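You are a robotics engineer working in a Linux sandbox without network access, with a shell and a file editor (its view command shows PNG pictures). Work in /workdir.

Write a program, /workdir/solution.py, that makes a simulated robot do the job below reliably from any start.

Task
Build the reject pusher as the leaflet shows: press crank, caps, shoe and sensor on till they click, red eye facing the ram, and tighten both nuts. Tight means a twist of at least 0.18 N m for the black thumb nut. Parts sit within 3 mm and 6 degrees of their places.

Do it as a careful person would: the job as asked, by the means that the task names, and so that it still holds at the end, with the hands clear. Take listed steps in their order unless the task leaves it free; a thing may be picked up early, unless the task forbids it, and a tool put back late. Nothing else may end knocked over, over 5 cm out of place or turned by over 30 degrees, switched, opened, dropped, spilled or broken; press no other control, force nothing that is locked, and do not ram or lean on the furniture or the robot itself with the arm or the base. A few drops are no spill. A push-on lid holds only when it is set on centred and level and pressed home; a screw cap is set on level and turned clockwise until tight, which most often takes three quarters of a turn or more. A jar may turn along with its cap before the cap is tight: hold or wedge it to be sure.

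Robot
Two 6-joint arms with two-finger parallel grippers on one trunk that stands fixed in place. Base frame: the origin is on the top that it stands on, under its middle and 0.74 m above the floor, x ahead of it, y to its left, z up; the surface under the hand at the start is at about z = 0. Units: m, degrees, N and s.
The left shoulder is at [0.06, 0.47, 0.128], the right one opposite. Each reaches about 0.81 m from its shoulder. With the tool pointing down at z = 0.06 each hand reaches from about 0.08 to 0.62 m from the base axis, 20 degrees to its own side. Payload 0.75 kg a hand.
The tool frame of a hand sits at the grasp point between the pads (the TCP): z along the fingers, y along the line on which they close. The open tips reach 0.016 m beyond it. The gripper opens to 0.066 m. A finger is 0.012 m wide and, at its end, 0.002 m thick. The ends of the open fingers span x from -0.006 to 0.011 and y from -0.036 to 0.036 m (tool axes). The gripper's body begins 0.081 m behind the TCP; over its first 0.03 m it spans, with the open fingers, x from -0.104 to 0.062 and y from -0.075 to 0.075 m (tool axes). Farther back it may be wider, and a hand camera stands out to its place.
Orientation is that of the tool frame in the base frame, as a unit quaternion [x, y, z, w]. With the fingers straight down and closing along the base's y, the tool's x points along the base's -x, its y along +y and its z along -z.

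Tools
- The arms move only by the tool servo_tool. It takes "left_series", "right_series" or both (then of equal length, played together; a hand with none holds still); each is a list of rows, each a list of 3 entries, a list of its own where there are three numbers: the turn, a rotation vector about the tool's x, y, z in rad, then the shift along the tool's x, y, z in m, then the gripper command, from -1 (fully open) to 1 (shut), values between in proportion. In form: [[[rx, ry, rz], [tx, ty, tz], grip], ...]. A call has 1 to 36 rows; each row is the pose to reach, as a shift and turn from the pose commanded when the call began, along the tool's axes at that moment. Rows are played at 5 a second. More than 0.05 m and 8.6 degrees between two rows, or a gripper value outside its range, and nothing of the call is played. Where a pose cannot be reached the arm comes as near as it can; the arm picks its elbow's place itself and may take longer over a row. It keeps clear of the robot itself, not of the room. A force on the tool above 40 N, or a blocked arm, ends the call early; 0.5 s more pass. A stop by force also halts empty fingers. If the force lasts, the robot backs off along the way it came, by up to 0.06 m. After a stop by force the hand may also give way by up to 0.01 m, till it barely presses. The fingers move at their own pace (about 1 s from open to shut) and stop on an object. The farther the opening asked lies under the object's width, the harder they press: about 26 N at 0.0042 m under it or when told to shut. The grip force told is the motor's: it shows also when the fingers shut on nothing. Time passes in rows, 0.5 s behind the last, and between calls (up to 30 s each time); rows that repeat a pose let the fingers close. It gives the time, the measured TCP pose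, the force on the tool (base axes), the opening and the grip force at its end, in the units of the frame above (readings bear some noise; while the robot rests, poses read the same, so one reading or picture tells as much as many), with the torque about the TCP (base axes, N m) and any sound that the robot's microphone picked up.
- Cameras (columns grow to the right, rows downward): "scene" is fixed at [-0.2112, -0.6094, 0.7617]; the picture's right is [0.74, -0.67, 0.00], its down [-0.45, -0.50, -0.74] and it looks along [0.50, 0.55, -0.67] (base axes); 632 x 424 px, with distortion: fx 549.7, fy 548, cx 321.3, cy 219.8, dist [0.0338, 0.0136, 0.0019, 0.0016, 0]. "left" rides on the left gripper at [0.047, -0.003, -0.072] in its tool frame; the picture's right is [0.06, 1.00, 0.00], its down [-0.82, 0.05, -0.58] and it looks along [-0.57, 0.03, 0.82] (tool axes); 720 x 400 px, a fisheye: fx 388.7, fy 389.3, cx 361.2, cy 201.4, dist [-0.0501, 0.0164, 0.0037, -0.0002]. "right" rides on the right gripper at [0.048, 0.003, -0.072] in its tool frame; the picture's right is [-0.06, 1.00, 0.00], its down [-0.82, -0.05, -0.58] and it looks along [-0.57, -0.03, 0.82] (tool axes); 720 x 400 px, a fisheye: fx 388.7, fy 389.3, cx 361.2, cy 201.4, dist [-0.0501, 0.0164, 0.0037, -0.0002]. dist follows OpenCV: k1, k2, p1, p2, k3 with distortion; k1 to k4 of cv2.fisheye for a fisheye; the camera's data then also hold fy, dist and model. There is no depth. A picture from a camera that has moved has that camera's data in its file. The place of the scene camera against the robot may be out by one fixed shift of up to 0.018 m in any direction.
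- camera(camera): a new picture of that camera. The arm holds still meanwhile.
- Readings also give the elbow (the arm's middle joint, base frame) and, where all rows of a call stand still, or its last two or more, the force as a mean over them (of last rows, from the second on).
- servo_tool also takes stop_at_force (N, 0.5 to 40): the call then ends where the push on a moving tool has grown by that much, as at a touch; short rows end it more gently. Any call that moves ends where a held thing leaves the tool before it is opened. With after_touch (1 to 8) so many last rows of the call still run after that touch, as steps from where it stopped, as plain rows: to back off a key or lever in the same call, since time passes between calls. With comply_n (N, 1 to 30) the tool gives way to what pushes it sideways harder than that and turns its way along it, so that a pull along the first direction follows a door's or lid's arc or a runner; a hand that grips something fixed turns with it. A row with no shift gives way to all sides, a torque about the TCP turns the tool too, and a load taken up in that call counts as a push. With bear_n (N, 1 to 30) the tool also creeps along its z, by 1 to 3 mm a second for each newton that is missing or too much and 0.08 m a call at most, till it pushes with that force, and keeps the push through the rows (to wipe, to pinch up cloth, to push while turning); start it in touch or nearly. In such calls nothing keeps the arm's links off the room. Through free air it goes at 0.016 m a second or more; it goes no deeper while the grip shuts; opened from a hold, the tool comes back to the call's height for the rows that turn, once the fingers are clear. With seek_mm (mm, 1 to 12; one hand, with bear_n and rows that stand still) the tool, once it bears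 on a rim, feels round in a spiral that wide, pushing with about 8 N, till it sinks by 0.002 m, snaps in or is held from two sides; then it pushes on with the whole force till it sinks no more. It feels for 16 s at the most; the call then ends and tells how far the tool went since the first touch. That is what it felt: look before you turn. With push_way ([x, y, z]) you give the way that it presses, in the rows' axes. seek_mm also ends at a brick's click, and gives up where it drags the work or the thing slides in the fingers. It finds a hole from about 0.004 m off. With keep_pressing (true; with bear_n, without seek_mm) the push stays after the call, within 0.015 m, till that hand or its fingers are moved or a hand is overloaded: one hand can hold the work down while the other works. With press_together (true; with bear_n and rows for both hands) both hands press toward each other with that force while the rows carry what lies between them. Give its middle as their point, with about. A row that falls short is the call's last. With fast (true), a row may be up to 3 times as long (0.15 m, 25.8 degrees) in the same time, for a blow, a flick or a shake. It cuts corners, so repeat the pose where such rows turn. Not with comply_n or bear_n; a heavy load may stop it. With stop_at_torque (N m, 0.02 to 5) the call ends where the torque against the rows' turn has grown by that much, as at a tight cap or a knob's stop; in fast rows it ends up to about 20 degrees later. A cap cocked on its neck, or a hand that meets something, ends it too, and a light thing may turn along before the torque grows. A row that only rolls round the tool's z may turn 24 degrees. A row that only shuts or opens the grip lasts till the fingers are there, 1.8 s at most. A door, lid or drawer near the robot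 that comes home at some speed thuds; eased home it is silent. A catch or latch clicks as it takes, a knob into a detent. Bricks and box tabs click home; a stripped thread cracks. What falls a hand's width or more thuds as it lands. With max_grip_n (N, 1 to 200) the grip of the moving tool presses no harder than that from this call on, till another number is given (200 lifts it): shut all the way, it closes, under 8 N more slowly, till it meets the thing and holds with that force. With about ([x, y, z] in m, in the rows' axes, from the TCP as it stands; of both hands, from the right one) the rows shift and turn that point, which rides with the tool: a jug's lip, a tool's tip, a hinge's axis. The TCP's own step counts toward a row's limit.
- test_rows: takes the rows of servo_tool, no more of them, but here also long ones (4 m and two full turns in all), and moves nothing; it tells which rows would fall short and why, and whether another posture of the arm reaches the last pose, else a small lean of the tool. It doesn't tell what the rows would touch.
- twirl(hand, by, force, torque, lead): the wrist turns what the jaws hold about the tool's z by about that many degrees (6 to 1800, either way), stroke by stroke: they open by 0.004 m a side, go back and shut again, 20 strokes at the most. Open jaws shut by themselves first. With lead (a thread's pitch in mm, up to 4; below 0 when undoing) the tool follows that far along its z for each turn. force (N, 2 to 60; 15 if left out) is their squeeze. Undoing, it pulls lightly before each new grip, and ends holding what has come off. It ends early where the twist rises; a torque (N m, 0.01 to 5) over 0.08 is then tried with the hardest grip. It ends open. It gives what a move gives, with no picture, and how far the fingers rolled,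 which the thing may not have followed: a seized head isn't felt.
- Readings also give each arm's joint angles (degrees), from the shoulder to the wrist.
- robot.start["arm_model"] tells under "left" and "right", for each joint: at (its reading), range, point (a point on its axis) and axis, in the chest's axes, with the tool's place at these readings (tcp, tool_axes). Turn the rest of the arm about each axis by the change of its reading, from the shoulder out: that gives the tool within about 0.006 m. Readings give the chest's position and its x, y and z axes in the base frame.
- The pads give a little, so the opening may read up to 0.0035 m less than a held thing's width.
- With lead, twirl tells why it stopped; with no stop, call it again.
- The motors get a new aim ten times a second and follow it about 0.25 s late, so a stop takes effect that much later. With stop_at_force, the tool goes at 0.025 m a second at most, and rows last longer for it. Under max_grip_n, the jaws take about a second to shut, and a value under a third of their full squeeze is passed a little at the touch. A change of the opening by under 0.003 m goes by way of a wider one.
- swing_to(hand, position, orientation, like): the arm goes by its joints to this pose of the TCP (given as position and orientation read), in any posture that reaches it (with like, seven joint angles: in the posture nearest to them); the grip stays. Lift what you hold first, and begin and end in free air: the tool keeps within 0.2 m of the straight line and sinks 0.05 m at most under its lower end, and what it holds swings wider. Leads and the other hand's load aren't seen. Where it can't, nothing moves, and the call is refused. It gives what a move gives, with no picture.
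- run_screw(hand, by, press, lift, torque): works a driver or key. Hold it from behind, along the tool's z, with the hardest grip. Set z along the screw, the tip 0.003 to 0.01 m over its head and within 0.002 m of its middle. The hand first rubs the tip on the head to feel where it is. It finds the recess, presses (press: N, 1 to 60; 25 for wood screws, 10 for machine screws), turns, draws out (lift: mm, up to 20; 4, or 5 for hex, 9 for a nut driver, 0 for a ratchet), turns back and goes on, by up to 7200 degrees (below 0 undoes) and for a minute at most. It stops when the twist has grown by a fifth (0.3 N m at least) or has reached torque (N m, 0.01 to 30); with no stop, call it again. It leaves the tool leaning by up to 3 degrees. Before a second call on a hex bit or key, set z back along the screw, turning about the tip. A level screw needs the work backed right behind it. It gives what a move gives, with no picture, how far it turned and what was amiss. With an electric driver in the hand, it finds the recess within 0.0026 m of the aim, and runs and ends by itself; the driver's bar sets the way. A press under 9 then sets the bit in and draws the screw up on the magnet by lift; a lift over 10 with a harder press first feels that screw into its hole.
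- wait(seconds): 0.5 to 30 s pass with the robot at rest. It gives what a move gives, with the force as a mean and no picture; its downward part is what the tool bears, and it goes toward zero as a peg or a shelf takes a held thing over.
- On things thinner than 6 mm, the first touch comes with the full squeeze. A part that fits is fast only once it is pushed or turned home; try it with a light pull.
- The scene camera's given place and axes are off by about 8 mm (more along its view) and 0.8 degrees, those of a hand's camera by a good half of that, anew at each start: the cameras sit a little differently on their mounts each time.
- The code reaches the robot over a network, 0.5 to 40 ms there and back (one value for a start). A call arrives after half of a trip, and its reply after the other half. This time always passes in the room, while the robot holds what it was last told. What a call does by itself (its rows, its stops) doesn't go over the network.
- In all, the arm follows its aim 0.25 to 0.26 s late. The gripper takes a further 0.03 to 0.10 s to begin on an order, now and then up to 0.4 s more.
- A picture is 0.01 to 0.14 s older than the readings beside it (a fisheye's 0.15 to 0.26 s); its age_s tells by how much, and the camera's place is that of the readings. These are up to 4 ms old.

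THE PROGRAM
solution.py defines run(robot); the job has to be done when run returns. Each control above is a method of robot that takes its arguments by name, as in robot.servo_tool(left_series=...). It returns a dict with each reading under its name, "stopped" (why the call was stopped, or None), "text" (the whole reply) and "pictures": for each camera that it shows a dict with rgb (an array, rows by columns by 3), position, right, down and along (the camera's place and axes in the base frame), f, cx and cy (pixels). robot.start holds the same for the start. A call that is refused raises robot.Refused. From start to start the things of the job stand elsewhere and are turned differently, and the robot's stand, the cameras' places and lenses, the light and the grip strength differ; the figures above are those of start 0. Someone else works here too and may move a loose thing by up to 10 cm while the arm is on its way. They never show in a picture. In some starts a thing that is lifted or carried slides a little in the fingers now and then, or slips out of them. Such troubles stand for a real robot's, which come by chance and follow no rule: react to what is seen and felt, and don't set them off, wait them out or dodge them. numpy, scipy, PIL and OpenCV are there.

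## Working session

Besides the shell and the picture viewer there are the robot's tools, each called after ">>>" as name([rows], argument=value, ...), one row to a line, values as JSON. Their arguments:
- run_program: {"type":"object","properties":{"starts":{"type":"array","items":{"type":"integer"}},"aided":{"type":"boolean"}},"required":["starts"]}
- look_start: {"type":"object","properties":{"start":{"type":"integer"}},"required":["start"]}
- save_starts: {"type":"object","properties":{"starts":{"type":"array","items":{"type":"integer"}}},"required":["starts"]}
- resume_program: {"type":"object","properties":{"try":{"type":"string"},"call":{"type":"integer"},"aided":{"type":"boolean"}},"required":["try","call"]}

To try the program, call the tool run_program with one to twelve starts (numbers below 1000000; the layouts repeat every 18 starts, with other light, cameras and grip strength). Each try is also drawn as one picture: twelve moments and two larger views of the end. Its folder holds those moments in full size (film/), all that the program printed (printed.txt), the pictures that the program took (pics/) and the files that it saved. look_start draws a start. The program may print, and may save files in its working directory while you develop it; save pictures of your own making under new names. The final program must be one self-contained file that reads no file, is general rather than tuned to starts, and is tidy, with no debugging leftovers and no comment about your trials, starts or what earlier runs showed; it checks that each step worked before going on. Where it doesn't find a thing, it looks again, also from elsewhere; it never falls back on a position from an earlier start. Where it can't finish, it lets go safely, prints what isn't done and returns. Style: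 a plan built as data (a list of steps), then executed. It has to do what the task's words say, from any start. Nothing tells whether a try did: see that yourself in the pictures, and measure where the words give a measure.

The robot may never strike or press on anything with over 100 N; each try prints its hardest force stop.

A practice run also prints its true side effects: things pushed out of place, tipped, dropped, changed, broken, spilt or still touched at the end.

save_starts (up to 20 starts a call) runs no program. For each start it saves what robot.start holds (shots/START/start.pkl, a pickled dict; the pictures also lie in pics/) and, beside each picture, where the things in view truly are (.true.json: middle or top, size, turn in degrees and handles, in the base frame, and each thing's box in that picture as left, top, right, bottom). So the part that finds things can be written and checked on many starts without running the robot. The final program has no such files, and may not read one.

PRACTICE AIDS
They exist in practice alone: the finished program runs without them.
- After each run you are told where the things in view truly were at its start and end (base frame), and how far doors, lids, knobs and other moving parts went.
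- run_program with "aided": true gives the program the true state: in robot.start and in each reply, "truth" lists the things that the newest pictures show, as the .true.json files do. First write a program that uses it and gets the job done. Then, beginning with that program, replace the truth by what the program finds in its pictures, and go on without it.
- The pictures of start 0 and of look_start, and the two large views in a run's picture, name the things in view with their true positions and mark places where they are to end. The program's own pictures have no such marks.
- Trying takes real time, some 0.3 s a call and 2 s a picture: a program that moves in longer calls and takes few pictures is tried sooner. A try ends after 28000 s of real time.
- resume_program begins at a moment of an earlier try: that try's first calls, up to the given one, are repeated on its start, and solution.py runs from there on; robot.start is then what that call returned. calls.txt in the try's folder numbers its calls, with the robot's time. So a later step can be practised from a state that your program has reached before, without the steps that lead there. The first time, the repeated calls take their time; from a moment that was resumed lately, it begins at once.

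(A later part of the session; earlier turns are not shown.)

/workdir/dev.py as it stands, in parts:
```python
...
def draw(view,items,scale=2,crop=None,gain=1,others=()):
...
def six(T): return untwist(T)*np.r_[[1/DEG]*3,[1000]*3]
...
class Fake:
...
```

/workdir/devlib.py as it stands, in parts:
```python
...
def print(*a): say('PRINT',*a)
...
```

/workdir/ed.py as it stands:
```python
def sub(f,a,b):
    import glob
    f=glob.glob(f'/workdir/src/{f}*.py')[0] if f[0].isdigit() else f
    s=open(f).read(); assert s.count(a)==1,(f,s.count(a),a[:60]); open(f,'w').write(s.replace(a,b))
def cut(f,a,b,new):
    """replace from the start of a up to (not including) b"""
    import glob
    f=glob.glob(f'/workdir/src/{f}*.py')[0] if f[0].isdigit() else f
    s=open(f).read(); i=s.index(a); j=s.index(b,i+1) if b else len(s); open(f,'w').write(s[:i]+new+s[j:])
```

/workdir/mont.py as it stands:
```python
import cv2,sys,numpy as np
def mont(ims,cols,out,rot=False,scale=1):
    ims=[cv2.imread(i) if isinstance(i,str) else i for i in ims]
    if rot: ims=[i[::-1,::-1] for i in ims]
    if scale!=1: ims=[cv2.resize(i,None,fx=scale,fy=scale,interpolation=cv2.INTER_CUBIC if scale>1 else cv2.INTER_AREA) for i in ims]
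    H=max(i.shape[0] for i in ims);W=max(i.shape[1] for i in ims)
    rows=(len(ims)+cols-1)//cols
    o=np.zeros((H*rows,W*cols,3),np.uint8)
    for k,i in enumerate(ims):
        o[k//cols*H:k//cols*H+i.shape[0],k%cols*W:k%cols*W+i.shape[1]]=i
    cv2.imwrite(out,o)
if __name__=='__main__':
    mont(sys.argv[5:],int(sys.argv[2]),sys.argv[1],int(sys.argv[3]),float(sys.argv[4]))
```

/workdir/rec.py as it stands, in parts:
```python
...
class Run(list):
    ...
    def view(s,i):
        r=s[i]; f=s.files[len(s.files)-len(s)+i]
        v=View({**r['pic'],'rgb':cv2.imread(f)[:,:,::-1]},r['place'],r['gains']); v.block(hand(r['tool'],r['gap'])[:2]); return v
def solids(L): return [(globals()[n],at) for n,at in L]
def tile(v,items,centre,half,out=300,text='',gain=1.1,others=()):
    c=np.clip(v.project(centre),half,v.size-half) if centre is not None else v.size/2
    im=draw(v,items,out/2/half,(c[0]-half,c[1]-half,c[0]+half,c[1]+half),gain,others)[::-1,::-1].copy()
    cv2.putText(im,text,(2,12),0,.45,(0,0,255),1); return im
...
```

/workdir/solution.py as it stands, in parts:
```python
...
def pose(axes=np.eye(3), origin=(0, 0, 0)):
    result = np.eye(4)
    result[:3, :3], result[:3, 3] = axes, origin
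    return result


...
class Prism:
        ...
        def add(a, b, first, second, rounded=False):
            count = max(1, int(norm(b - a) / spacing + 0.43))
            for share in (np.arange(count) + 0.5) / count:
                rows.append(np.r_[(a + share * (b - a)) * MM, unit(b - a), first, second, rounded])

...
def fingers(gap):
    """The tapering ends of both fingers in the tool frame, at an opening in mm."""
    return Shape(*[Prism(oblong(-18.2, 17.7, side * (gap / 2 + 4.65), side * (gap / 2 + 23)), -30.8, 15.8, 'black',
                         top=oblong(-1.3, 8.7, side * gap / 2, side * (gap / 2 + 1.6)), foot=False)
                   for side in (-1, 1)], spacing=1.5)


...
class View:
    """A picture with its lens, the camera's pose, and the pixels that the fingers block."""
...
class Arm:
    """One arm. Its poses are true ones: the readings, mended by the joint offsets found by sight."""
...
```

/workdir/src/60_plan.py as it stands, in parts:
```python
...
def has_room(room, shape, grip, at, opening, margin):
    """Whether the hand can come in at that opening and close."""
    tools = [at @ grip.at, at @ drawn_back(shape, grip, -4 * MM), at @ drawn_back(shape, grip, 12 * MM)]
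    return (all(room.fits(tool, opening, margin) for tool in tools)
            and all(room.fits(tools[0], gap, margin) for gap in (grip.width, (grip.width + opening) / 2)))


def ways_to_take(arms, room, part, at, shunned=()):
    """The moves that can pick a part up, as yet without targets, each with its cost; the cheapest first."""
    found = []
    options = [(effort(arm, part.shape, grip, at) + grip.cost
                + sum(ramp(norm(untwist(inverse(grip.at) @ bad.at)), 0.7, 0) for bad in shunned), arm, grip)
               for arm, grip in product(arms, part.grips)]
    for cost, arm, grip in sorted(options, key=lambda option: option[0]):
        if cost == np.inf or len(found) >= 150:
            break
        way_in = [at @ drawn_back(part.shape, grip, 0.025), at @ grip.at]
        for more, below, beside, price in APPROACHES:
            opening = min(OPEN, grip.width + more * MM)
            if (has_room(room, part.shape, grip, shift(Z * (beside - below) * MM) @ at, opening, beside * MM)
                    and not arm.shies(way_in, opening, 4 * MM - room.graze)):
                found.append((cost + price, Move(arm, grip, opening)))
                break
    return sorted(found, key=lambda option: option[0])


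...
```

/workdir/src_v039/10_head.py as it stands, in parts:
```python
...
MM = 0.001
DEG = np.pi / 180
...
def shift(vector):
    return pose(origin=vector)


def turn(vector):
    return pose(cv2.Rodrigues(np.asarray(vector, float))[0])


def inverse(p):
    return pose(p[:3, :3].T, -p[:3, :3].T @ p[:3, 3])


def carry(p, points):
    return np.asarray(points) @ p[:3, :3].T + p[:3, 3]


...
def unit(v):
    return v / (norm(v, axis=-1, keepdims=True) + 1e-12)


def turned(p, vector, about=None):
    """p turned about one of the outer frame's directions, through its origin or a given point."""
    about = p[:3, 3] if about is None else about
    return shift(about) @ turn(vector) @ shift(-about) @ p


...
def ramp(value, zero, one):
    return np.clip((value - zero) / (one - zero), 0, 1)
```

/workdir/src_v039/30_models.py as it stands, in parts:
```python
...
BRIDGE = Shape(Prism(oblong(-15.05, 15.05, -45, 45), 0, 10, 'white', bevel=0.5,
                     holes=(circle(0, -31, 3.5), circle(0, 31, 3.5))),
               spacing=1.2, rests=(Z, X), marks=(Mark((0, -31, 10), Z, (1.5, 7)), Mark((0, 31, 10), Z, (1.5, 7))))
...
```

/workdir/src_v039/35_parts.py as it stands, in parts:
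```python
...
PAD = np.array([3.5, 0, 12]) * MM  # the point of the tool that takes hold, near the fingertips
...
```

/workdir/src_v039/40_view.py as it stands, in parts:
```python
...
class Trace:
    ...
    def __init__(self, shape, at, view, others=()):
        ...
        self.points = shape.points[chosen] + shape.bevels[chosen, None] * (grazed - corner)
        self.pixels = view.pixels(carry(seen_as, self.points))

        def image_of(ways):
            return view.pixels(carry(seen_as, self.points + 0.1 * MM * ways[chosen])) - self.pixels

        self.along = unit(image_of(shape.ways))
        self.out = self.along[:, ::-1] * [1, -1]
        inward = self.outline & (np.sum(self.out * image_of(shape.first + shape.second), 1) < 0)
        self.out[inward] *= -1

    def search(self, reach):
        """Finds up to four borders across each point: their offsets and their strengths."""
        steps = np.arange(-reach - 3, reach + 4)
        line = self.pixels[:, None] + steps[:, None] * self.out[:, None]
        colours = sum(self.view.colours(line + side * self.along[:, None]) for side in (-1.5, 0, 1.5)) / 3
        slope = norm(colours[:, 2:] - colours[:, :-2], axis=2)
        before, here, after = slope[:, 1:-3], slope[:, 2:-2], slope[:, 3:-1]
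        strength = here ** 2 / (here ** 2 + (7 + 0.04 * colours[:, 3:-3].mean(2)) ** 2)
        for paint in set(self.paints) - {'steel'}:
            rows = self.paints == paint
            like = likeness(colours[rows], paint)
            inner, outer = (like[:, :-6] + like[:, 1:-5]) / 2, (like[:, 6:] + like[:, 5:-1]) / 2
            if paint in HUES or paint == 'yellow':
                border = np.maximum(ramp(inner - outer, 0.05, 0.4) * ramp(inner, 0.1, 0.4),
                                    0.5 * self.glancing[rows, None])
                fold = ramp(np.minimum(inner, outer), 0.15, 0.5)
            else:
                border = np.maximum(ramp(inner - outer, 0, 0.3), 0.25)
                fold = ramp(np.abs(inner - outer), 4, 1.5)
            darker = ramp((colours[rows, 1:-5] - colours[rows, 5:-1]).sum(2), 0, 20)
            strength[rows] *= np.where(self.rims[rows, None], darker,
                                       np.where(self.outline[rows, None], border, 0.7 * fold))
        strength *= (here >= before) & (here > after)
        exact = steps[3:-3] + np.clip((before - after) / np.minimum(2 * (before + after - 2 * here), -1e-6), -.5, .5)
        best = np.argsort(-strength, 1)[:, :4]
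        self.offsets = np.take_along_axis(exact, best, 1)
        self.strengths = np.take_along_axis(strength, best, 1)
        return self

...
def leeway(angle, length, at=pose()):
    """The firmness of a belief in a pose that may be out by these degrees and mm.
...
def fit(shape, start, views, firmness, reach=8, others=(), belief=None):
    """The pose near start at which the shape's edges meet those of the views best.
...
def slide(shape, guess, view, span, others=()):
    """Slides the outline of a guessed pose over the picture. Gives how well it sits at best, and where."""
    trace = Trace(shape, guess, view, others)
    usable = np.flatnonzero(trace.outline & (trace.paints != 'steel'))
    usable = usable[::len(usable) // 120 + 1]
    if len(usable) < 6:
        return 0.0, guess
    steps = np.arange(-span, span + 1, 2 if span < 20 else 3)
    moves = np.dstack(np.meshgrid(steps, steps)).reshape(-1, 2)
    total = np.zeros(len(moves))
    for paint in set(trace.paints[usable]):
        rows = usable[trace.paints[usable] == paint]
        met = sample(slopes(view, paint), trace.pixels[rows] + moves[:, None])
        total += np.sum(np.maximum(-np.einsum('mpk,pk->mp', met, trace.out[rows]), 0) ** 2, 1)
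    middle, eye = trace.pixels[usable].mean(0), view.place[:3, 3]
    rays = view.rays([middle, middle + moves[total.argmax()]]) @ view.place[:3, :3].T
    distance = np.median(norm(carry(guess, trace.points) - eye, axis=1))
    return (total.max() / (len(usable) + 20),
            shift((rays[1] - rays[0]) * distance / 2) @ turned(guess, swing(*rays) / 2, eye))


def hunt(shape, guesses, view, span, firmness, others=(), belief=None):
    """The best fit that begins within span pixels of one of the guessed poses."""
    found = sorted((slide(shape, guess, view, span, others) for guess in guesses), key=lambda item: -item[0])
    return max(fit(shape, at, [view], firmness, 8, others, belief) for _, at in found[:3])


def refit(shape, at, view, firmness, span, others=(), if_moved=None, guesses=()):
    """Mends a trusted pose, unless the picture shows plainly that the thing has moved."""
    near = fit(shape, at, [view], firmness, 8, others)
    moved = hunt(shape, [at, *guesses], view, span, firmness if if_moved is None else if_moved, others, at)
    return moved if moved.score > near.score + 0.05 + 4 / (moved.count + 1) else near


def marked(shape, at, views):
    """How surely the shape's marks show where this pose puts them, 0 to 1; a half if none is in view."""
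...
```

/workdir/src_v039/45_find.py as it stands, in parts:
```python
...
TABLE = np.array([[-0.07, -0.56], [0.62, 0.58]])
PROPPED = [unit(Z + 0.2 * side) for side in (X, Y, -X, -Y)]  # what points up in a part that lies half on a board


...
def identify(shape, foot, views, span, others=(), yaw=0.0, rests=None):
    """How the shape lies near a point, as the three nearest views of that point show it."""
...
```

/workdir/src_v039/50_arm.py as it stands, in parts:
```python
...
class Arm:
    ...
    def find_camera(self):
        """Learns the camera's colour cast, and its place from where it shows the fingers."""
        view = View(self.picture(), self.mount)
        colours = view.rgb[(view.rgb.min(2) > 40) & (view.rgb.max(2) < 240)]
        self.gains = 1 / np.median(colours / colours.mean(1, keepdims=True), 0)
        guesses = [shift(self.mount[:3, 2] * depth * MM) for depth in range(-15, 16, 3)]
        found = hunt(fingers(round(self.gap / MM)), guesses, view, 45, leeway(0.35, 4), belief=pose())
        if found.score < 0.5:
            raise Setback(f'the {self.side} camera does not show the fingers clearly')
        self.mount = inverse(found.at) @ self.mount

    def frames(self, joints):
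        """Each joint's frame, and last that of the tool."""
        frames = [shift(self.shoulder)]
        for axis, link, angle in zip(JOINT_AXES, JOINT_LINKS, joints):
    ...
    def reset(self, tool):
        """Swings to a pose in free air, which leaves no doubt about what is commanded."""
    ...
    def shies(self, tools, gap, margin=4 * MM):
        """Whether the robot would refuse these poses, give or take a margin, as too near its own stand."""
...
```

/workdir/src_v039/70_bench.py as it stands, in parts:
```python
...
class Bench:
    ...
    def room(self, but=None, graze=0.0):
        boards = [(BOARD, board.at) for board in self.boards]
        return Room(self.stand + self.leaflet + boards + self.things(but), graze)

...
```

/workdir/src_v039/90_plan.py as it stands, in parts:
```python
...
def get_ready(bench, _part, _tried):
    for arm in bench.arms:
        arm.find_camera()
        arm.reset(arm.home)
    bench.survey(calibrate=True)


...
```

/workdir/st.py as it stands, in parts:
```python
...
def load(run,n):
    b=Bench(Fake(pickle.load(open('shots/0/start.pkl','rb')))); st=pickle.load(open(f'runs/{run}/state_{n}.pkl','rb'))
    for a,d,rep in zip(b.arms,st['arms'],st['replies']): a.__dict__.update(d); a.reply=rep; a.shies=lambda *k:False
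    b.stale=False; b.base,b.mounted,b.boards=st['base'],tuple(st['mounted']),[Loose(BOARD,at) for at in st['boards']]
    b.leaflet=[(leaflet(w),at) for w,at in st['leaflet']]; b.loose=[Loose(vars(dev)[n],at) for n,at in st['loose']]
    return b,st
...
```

View /workdir/v/a.png

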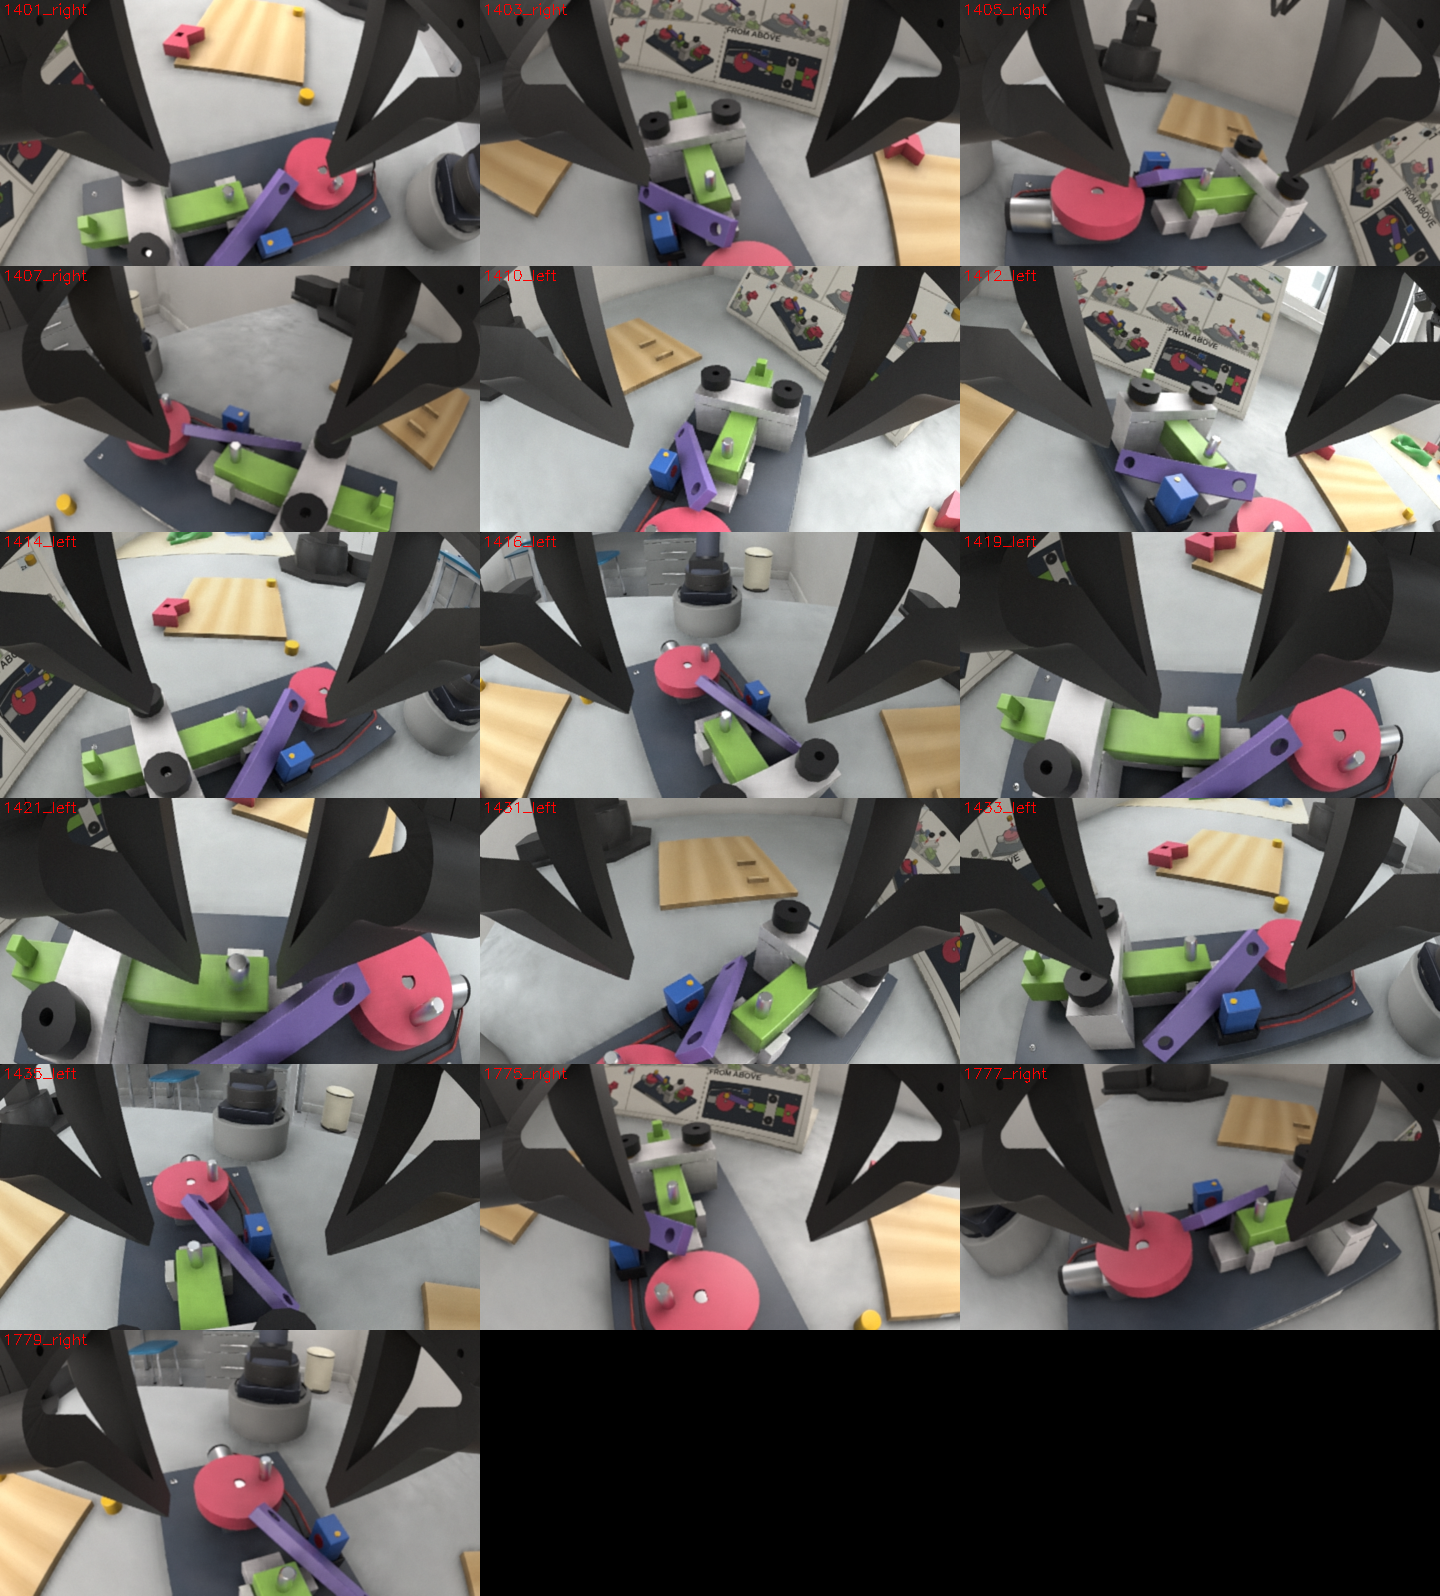

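```bash
cd /workdir && cp -r src src_v047 && cat > cmpb.py <<'E'
# all recorded bridge identifications and refits, with the present source
from rec import *
import collections
cv2.setNumThreads(1)
out=[]
for d in sorted(glob.glob('runs/02[5-9]*/log.pkl')+glob.glob('runs/0[3-9]*/log.pkl')):
    d=d[5:-8]; R=Run(d)
    for i,r in enumerate(R):
        if 'ident' in r and r['ident'][0]=='BRIDGE':
            n,foot,idx,others,yaw=r['ident']; f=identify(BRIDGE,foot,[R.view(k) for k in idx],30,[o for o in solids(others) if o[0] is not BRIDGE],yaw)
            out.append((d,i,'id',f.score,f.at))
        for n,at,sc,prior,oth in r['fits']:
            if n!='BRIDGE' or prior is None: continue
            v=R.view(i)
            if not oth:
                held=inverse(r['tool'])@prior
                f=refit(BRIDGE,prior,v,leeway(.25,.5),24,if_moved=leeway([0.5, 2.5, 0.5], [1.2, 0.5, 1.2],held),guesses=[r['tool']@turned(held,Y*a*DEG,PAD) for a in(-8,-4,4,8)])
            else: f=refit(BRIDGE,prior,v,leeway([0.05, 0.05, 1], [3, 3, 0.15],prior),36,solids(oth))
            out.append((d,i,'table' if oth else 'hand',f.score,f.at))
pickle.dump(out,open(sys.argv[1],'wb'))
E
(python3 cmpb.py b_old.pkl > /dev/null 2>err_old.txt &) ; sleep 8
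python3 - <<'E'
from ed import *
sub('40',"""        inward = self.outline & (np.sum(self.out * image_of(shape.first + shape.second), 1) < 0)
        self.out[inward] *= -1
""","""        falls = (shape.first - shape.second) @ at[2, :3]  # how much more the first face looks up than the second
        away = np.where(outline[:, None], shape.first + shape.second, falls[:, None] * (shape.second - shape.first))
        self.out[np.sum(self.out * image_of(away), 1) < 0] *= -1
        # A white part's top is the lightest thing around it, but its sides may be darker than the table.
        self.plain = self.outline | (shape.paint == 'white') & (self.rims | (np.abs(falls[chosen]) > 0.7))
        faces = np.where((first > 0)[:, None], shape.first, shape.second)[chosen]
        self.shaded = (shape.paint == 'white') & (faces @ at[2, :3] < 0.5)
""")
sub('40',"""                border = np.maximum(ramp(inner - outer, 0, 0.3), 0.25)
                fold = ramp(np.abs(inner - outer), 4, 1.5)
""","""                border = np.maximum(ramp(inner - outer, 0, 0.3), 0.25 + 0.35 * self.shaded[rows, None])
                fold = np.maximum(ramp(np.abs(inner - outer), 4, 1.5), self.plain[rows, None] & (inner > outer))
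""")
sub('40',"np.flatnonzero(trace.outline & (trace.paints != 'steel'))","np.flatnonzero(trace.plain & (trace.paints != 'steel'))")
E
time python3 cmpb.py b_new.pkl; sleep 5; cat err_old.txt
cat > cmpb2.py <<'E'
from dev import *
A,B=[pickle.load(open(f,'rb')) for f in sys.argv[1:3]]
import collections; D=collections.defaultdict(list)
for (d,i,k,s0,a0),(_,_,_,s1,a1) in zip(A,B):
    dm=norm(carry(a0,BRIDGE.middle)-carry(a1,BRIDGE.middle))*1000; dt=np.arccos(min(1,abs(a0[:3,2]@a1[:3,2])))/DEG
    D[k].append((s0,s1,dm,dt))
    if dm>.7 or dt>1.5 or s1<s0-.05 or s1<.45: print(d,i,k,f'{s0:.2f}->{s1:.2f} d{dm:.1f} t{dt:.1f}',carry(a1,BRIDGE.middle)*1000)
for k,x in D.items(): print(k,len(x)); print(np.percentile(x,[0,10,50,90],axis=0).T)
E
python3 cmpb2.py b_old.pkl b_new.pkl
```

```text
025_start52 78 id 0.62->1.05 d1.3 t7.6 [ 176.55 -228.89   11.48]
028_start56 107 hand 0.41->0.41 d0.0 t0.0 [ 337.27 -419.3    25.84]
028_start66 71 hand 0.04->0.04 d0.0 t0.0 [ 172.59 -374.3    27.62]
030_start16 192 id 0.04->0.05 d5.5 t90.0 [ 238.23 -148.6    28.34]
033_start84 76 hand 0.11->0.22 d8.9 t15.0 [284.44  54.82  92.12]
035_start81 2 id 0.08->0.07 d17.3 t12.5 [ 177.58 -341.91   23.06]
035_start81 72 id 0.32->0.31 d9.6 t90.0 [291.93  69.06  18.6 ]
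037_start81 2 id 0.08->0.07 d19.5 t13.8 [ 181.44 -338.56   26.05]
037_start81 139 id 0.19->0.22 d10.6 t85.1 [198.32  27.38  26.99]
039_start81 2 id 0.08->0.08 d17.4 t12.7 [ 177.91 -341.52   23.21]
039_start81 47 hand 0.40->0.40 d0.0 t0.0 [296.33  71.17  95.75]
048_start138 34 id 0.19->0.61 d7.4 t0.5 [ 172.91 -375.41    8.87]
048_start138 37 id 0.26->0.47 d3.9 t90.0 [ 173.23 -377.84    6.07]
048_start174 37 id 0.52->0.83 d4.3 t17.4 [ 172.65 -373.75    5.78]
id 90
[[0.04 0.51 0.99 1.11]
 [0.05 0.56 1.01 1.11]
 [0.   0.   0.01 1.58]
 [0.   0.   0.   1.16]]
table 144
[[0.53 0.81 0.89 0.92]
 [0.53 0.81 0.89 0.92]
 [0.   0.   0.   0.  ]
 [0.   0.   0.   0.  ]]
hand 199
[[0.04 0.61 0.73 0.79]
 [0.04 0.61 0.73 0.79]
 [0.   0.   0.   0.  ]
 [0.   0.   0.   0.  ]]
real	5m34.508s
user	5m32.370s
sys	0m0.825s
```

```bash
cd /workdir && cat > t.py <<'E'
from rec import *
R=Run('048_start138'); ims=[]
for k in (34,37):
  n,foot,idx,oth,yaw=R[k]['ident']; V=[R.view(i) for i in idx]; oth=[o for o in solids(oth) if o[0] is not BRIDGE]
  truth=shift([.174,-.375,0])@turn(Z*-88*DEG)
  F=identify(BRIDGE,foot,V,30,oth,yaw); print(F.score,six(inverse(truth)@F.at),marked(BRIDGE,F.at,V))
  for v in V:
    sc,at=slide(BRIDGE,truth,v,30,oth); f=fit(BRIDGE,at,[v],leeway(8,8),8,oth)
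    print(f'{sc:.2f}',(at[:3,3]-truth[:3,3])*1000,f'{f.score:.2f}',(f.at[:3,3]-truth[:3,3])*1000, marked(BRIDGE,f.at,[v]))
    ims+= [tile(v,[(BRIDGE,F.at)],truth[:3,3],130,420)]
mont(ims,3,'v/a.png')
E
python3 t.py
```

```text
0.6062869796189071 [  0.47   0.55 179.82   0.35  -1.13   3.87] 0.6263286463782015
0.21 [ 0.41 -2.92  2.19] 0.66 [ 3.99 -4.35 -0.89] 0.898100779579957
0.26 [-1.61 -1.81  1.56] 0.72 [-2.64 -4.85 -1.23] 0.9150411288540744
0.29 [ 0.22  2.81 -0.29] 0.90 [-4.66  2.8  -5.  ] 0.9174646430568651
0.4747281080508968 [-0.01 -0.   -0.17  2.81 -0.86  1.07] 0.6206330463855606
0.28 [ 0.25  2.77 -0.27] 0.91 [-3.93  3.16 -4.68] 0.9186964467409369
0.27 [-1.6  -1.8   1.57] 0.73 [-2.46 -4.64 -1.26] 0.914816974150264
0.19 [ 0.37 -2.93  2.22] 0.62 [ 4.54 -5.17 -1.91] 0.897550338001321
```

View /workdir/v/a.png

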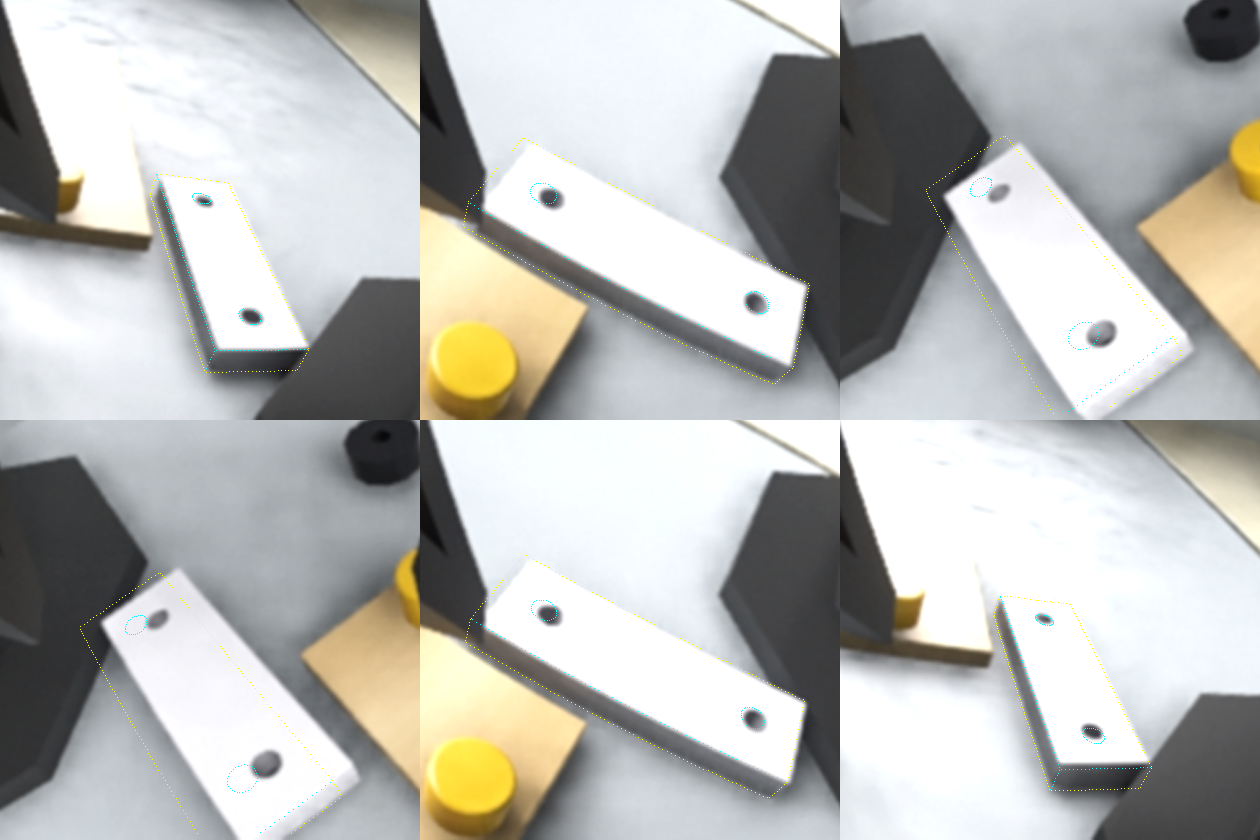

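```bash
cd /workdir; md5sum solution.py; cat > t.py <<'E'
from rec import *
rows=[]
nom=[Arm(Fake(pickle.load(open('shots/0/start.pkl','rb'))),s).mount for s in('left','right')]
seen=set()
for d in sorted(glob.glob('runs/02[5-9]*/log.pkl')+glob.glob('runs/0[3-9]*/log.pkl')):
    d=d[:-8]; s=int(d.split('start')[1]); fs=sorted(glob.glob(d+'/state_*.pkl'),key=lambda f:int(f.split('_')[-1][:-4]))
    if s in seen or len(fs)<2: continue
    seen.add(s); st=pickle.load(open(fs[1],'rb'))
    for k,a in enumerate(st['arms']): rows.append((s,k,*six(inverse(nom[k])@a['mount']),*a['offsets']/DEG))
r=np.array(rows); 
for k in (0,1): print('mean',r[r[:,1]==k].mean(0)[2:],'\nsd  ',r[r[:,1]==k].std(0)[2:],'\nmax ',np.abs(r[r[:,1]==k]).max(0)[2:])
print(r[np.isin(r[:,0],(138,174,156))])
ims=[]
for s in (138,174):
  st=pickle.load(open(f'runs/048_start{s}/state_70.pkl','rb')); R=Run(f'048_start{s}')
  for k,f in enumerate(('001_left','003_right')):
    pic=[x['pic'] for x in R if x['side']==f[4:]][0]
    v=View({**pic,'rgb':cv2.imread(f'{R.dir}/pics/{f}.png')[:,:,::-1]},st['arms'][k]['mount'])
    print(fit(fingers(66),pose(),[v],leeway(.35,4),8).score)
    ims.append(draw(v,[(fingers(66),pose())],1,gain=1.6))
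mont(ims,2,'v/a.png')
E
python3 t.py
```

```text
14c35051a41c31f27a753604e4a67585  solution.py
mean [-0.03  0.01  0.03 -0.53 -0.15  0.38 -0.14  0.2  -0.28  0.63 -0.22  1.27] 
sd   [0.24 0.22 0.27 2.56 2.63 4.8  0.99 0.43 0.34 2.96 1.54 2.69] 
max  [ 0.66  0.48  0.65  6.95  5.44 12.38  1.93  1.    1.06  6.82  3.41  6.9 ]
mean [-0.04 -0.06  0.12  0.03  0.12 -0.38 -0.13 -0.12  0.02  0.23 -0.46 -0.49] 
sd   [0.3  0.21 0.27 2.67 2.54 4.45 0.85 0.27 0.35 1.74 0.92 1.98] 
max  [ 0.87  0.83  0.8   7.03  6.56 10.37  2.27  0.79  1.27  4.5   2.06  4.76]
[[138.     0.    -0.28   0.03  -0.02  -2.06   1.5   -0.09  -0.12   0.15  -0.39   0.96  -1.1    0.68]
 [138.     1.    -0.09   0.83  -0.45   1.21  -0.84  -0.22  -0.95  -0.6   -0.26   1.22  -0.22   1.05]
 [156.     0.    -0.29  -0.18  -0.3   -5.31   0.77   6.42  -0.45   0.16  -0.42   1.03  -1.12   0.79]
 [156.     1.     0.87  -0.33   0.16   2.84   2.49   2.    -0.7   -0.34   0.27   1.14  -0.69   0.43]
 [174.     0.    -0.    -0.04   0.35  -0.14   1.56   4.9   -0.48  -0.03  -0.08   0.93  -1.14   0.69]
 [174.     1.     0.26  -0.39  -0.38   5.47   2.14  -4.58  -0.53  -0.17   0.01   1.21  -0.57   0.43]]
0.8638389945327726
0.751299665894087
0.8685172501005797
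0.8200326901651334
```

View /workdir/v/a.png

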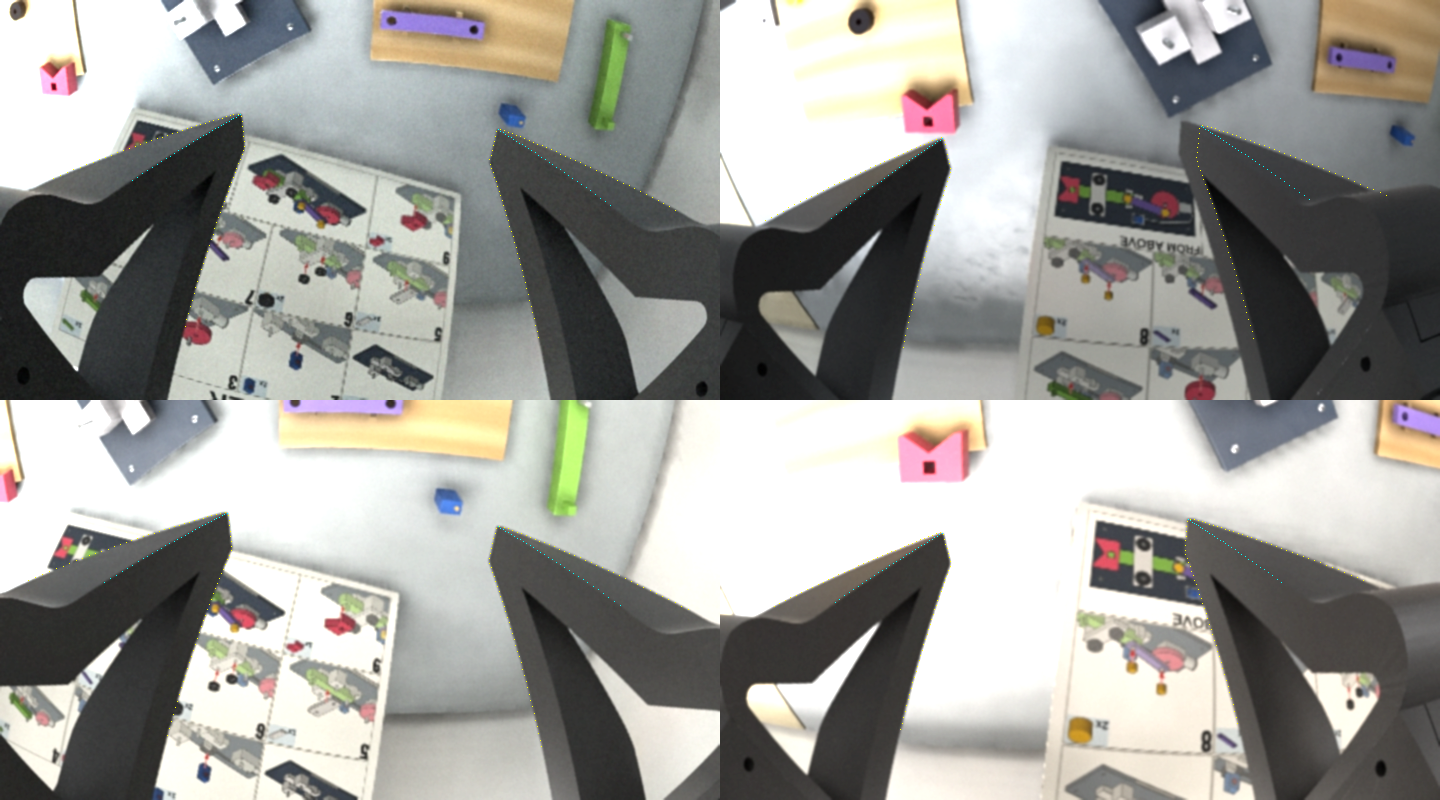

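```bash
cd /workdir && cat > mnt.py <<'E'
from rec import *
cv2.setNumThreads(1)
nom=[Arm(Fake(pickle.load(open('shots/0/start.pkl','rb'))),s).mount for s in('left','right')]
def one(pic,rgb,k):
    v=View({**pic,'rgb':rgb},nom[k]); g=[shift(nom[k][:3,2]*d*MM) for d in range(-15,16,3)]
    f=hunt(fingers(66),g,v,45,leeway(.35,4),belief=pose()); m=inverse(f.at)@nom[k]
    return f.score,np.r_[carry(m,carry(inverse(nom[k]),PAD))-PAD,carry(m,[0,-.05,.16])-carry(nom[k],[0,-.05,.16])]*1000
seen=set(); out=[]
L=sorted(glob.glob('runs/02[5-9]*/log.pkl')+glob.glob('runs/0[3-9]*/log.pkl'))
for d in L:
    d=d[:-8]; s=int(d.split('start')[1])
    if s in seen or not os.path.exists(d+'/state_0.pkl') or not os.path.exists(d+'/pics/003_right.png') or s%2!=int(sys.argv[1]): continue
    R=Run(d[5:])
    if R[0]['tag']!='look_round' or R[0]['call']>9: continue
    seen.add(s)
    for k,f in enumerate(('001_left','003_right')):
        pic=R[12*k]['pic']; ims=[cv2.imread(f'{d}/pics/{f}.png')[:,:,::-1]]+[cv2.imread(R.files[2+12*k+i])[:,:,::-1] for i in range(12)]
        res=[one(pic,im,k) for im in ims[:8]]+[one(pic,np.mean(ims[:4],0).astype(np.uint8),k),one(pic,np.max(ims[:4],0),k)]
        out.append((s,k,res))
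pickle.dump(out,open(f'mnt{sys.argv[1]}.pkl','wb'))
E
time (python3 mnt.py 0 & python3 mnt.py 1; wait)
cat > t.py <<'E'
from dev import *
O=sum([pickle.load(open(f'mnt{k}.pkl','rb')) for k in (0,1)],[])
S=np.array([[r[0] for r in o[2]] for o in O]); P=np.array([[r[1] for r in o[2]] for o in O]); ref=np.median(P[:,:8],1); E=P-ref[:,None]
print(len(O))
for j,n in enumerate(['start',*'1234567','mean','max']):
    e=norm(E[:,j,:3],axis=1); print(n,'score',np.percentile(S[:,j],[0,5,50]),'err',np.percentile(e,[50,95,100]),'far',np.percentile(norm(E[:,j,3:],axis=1),[50,95,100]),'bias',E[:,j].mean(0),[(O[i][0],O[i][1]) for i in np.flatnonzero(e>1)])
E
python3 t.py
```

```text
122
start score [0.72 0.77 0.87] err [0.05 0.26 7.95] far [0.08 0.26 7.83] bias [-0.03 -0.02  0.12 -0.03 -0.03  0.12] [(138, 1)]
1 score [0.71 0.8  0.86] err [0.08 0.19 0.37] far [0.1  0.21 0.37] bias [ 0.   -0.01  0.01 -0.    0.03  0.01] []
2 score [0.78 0.85 0.91] err [0.06 0.18 0.36] far [0.07 0.19 0.36] bias [-0.   -0.   -0.01 -0.01  0.01 -0.01] []
3 score [0.71 0.76 0.81] err [0.07 0.27 0.94] far [0.1  0.28 0.93] bias [ 0.02 -0.01 -0.06 -0.   -0.04 -0.07] []
4 score [0.64 0.72 0.81] err [0.05 0.24 0.42] far [0.1  0.26 0.43] bias [ 0.    0.   -0.04 -0.01 -0.03 -0.04] []
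5 score [0.71 0.77 0.86] err [0.03 0.12 0.31] far [0.06 0.15 0.33] bias [-0.    0.01 -0.01  0.01  0.01 -0.01] []
6 score [0.69 0.73 0.82] err [0.08 0.26 0.41] far [0.1  0.26 0.41] bias [ 0.01  0.01 -0.    0.02 -0.   -0.  ] []
7 score [0.65 0.71 0.81] err [0.07 0.31 8.12] far [0.1  0.31 8.07] bias [-0.02 -0.04  0.08 -0.03 -0.01  0.08] [(138, 1)]
mean score [0.86 0.88 0.92] err [0.03 0.15 0.25] far [0.05 0.16 0.26] bias [-0.01 -0.    0.03 -0.02 -0.01  0.02] []
max score [0.82 0.86 0.92] err [0.1  0.35 0.54] far [0.11 0.36 0.53] bias [ 0.01  0.01 -0.08 -0.01 -0.03 -0.08] []
real	1m8.794s
user	2m12.832s
sys	0m0.556s
```

```bash
cd /workdir && sed -n 40,80p sim.py; (python3 sim.py 'range(18)' > sim_old.txt 2>&1 &); sleep 6; python3 - <<'E'
from ed import *
sub('50','''        """Learns the camera's colour cast, and its place from where it shows the fingers."""
        view = View(self.picture(), self.mount)
        colours = view.rgb[(view.rgb.min(2) > 40) & (view.rgb.max(2) < 240)]
        self.gains = 1 / np.median(colours / colours.mean(1, keepdims=True), 0)
''','''        """Learns the camera's colour cast, and its place from where it shows the fingers.

        In the mean of pictures from several poses the fingers stay sharp, and all that lies behind them fades.
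        """
        picture = self.picture()
        images = [picture['rgb']]
        for yaw in (-70, 40, 0):
            self.reset(turned(self.home, Z * yaw * self.sign * DEG))
            images.append(self.picture()['rgb'])
        colours = images[0][(images[0].min(2) > 40) & (images[0].max(2) < 240)]
        self.gains = 1 / np.median(colours / colours.mean(1, keepdims=True), 0)
        view = View({**picture, 'rgb': np.mean(images, 0).astype(np.uint8)}, self.mount)
''')
sub('90','''        arm.find_camera()
        arm.reset(arm.home)
''','''        arm.find_camera()
''')
sub('60','''            if (has_room(room, part.shape, grip, shift(Z * (beside - below) * MM) @ at, opening, beside * MM)
                    and not arm.shies(way_in, opening, 4 * MM - room.graze)):
''','''            if (all(has_room(room, part.shape, grip, shift(side * (beside - below) * MM) @ at, opening, below * MM)
                    for side in SIDES) and not arm.shies(way_in, opening, 4 * MM - room.graze)):
''')
sub('45','''PROPPED = [unit(Z + 0.2 * side) for side in (X, Y, -X, -Y)]  # what points up in a part that lies half on a board
''','''SIDES = X, Y, -X, -Y
PROPPED = [unit(Z + 0.2 * side) for side in SIDES]  # what points up in a part that lies half on a board
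''')
E
cat src/10_head.py | sed -n 1,95p; time python3 sim.py 'range(18)' > sim_new.txt 2>&1; sleep 3; python3 - <<'E'
for a,b in zip(open('/workdir/sim_old.txt'),open('/workdir/sim_new.txt')):
    A,B=a.strip().split('|'),b.strip().split('|'); print(A[0],[(x,y) for x,y in zip(A,B) if x!=y])
E
```

```text
        try:
          for k in range(4):
            mid=carry(item.at,part.shape.middle); a=b.nearest_arm(mid); V=viewpoints(a,b.room(),mid,.135+.6*part.shape.radius,3,0)
            for v in V: b.go(a,v)
            R=[unit(mid-(v@a.mount)[:3,3]) for v in V]; spread=max([between(p,q) for p in R for q in R],default=0)/DEG
            if spread<40: line+=f' (v{len(V)} {spread:.0f})'
            m=choose_move(b,part,item,())
            a=m.arm; line+=f' {a.side[0].upper()}'+(f'{tl(item.at@m.grip.at)}/{tl(m.target@m.grip.at)}' if m.grip.at[2,2]>-.99 else '')+('' if m.seat is not None else f'w{m.grip.width*1000:.0f}>{m.target[:2,3]}t{180-tl(m.target)}')
            b.go(a,item.at@drawn_back(part.shape,m.grip,.025)); b.loose.remove(item); a.load=(part.shape,inverse(m.grip.at)); setgap(a,m.grip.width); a.joints=a.nearest(shift(.024*Z)@item.at@m.grip.at)
            b.go(a,shift(Z*(.022 if m.seat is None else max(CRUISE-part.seat[2,3],part.entry+.02)))@m.target@m.grip.at)
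            a.load=None; a.joints=a.nearest(shift(Z*.03*(m.seat is not None))@m.target@drawn_back(part.shape,m.grip,.018)); setgap(a,OPEN)
            if m.seat is not None:
                mid=carry(m.target,part.shape.middle); V=viewpoints(a,b.room(),mid,.14+.6*part.shape.radius,2,0)
                for v in V: b.go(a,v)
                R=[unit(mid-(v@a.mount)[:3,3]) for v in V]; spread=max([between(p,q) for p in R for q in R],default=0)/DEG
                if spread<35: line+=f' (m{len(V)} {spread:.0f})'
                break
            item=Loose(part.shape,part.shape.laid(Z,0,0*Z)); at=m.rest; item.at=shift(-Z*carry(at,part.shape.points)[:,2].min())@at; b.loose.append(item)
        except Setback as e: line+=' ERR '+str(e); a.load=None; a.joints=a.solve(a.home)
        if item in b.loose: b.loose.remove(item)
        b.mounted+=(part.name,)
    print(re.sub(r' \| \w+ [LR](?= \||$)','',line),f'{time.time()-t0:.0f}s',sum(a.rows for a in b.arms)/5,flush=True)
"""Builds the reject pusher as its leaflet shows.

The hand cameras find the base and the parts by fitting edge models of them. Each part is
picked up (stood up or passed to the other hand first where need be), lined up with its seat
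by sight, pressed or screwed home, and checked. PLAN, near the end, lists the steps.
Lengths are in metres and angles in radians, except in the drawings of the parts (mm).
"""
import re
from collections import Counter
from dataclasses import dataclass, field, replace
from functools import cache, cached_property, lru_cache
from itertools import combinations, pairwise, product

import cv2
import numpy as np
from numpy.linalg import norm
from scipy.linalg import block_diag
from scipy.optimize import least_squares
from scipy.spatial.transform import Rotation

MM = 0.001
DEG = np.pi / 180
X, Y, Z = np.eye(3)


class Setback(Exception):
    """A step went wrong, and may be tried again."""


class Lost(Setback):
    """Something is not where it was last seen, so the table has to be looked over anew."""


# ---------------------------------------------------------------- poses (4 x 4 matrices)

def pose(axes=np.eye(3), origin=(0, 0, 0)):
    result = np.eye(4)
    result[:3, :3], result[:3, 3] = axes, origin
    return result


def shift(vector):
    return pose(origin=vector)


def turn(vector):
    return pose(cv2.Rodrigues(np.asarray(vector, float))[0])


def inverse(p):
    return pose(p[:3, :3].T, -p[:3, :3].T @ p[:3, 3])


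def carry(p, points):
    return np.asarray(points) @ p[:3, :3].T + p[:3, 3]


def twist(six):
    """The pose of a rotation vector followed by a position."""
    return shift(six[3:]) @ turn(six[:3])


def untwist(p):
    return np.r_[Rotation.from_matrix(p[:3, :3]).as_rotvec(), p[:3, 3]]


def unit(v):
    return v / (norm(v, axis=-1, keepdims=True) + 1e-12)


def turned(p, vector, about=None):
    """p turned about one of the outer frame's directions, through its origin or a given point."""
    about = p[:3, 3] if about is None else about
    return shift(about) @ turn(vector) @ shift(-about) @ p


def swing(a, b):
    """The shortest rotation vector that takes direction a to direction b."""
    axis = np.cross(a, b)
    return unit(axis) * np.arctan2(norm(axis), np.dot(a, b))


def between(a, b):
    """The angle between two directions."""
    return norm(swing(a, b)) if np.dot(unit(a), unit(b)) > -0.999 else np.pi


def heading(v):
    return np.arctan2(v[1], v[0])


def ramp(value, zero, one):
    return np.clip((value - zero) / (one - zero), 0, 1)


0:  [(' cap R15/15 11s 294.2', ' cap R15/15 22s 294.2')]
1:  [(' shoe R30/30 17s 333.6', ' shoe R30/30 29s 333.6')]
2:  [(' nut R15/15w26>[ 0.39 -0.42]t0 R 15s 318.6', ' nut R15/15w26>[ 0.39 -0.42]t0 R 30s 318.6')]
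3:  [(' cap R15/15 17s 298.8', ' cap R15/15 24s 298.8')]
4:  [(' cap R13/15 15s 298.4', ' cap R13/15 29s 298.4')]
5:  [(' cap R15/15 14s 309.6', ' cap R15/15 26s 309.6')]
6:  [(' cap R15/15 15s 342.8', ' cap R15/15 23s 342.8')]
7:  [(' cap R15/15 13s 291.6', ' cap R15/15 33s 291.6')]
8:  [(' cap R14/15 14s 314.0', ' cap R14/15 37s 314.0')]
9:  [(' shoe R23/30 17s 387.0', ' shoe R23/30 40s 387.0')]
10:  [(' cap R15/15 11s 295.4', ' cap R15/15 27s 295.4')]
11:  [(' cap R30/30 9s 286.0', ' cap R30/30 14s 286.0')]
12:  [(' shoe R30/30 16s 349.8', ' shoe R30/30 39s 349.8')]
13:  [(' cap R30/30 16s 344.6', ' cap R30/30 23s 344.6')]
14:  [(' cap R15/15 15s 311.0', ' cap R15/15 20s 311.0')]
15:  [(' shoe R15/15 17s 318.2', ' shoe R15/15 20s 318.2')]
16:  [(' shoe R18/15 22s 403.8', ' shoe R18/15 26s 403.8')]
17:  [(' cap R12/15 26s 349.4', ' cap R12/15 25s 349.4')]
real	8m7.330s
user	8m5.454s
sys	0m0.132s
```

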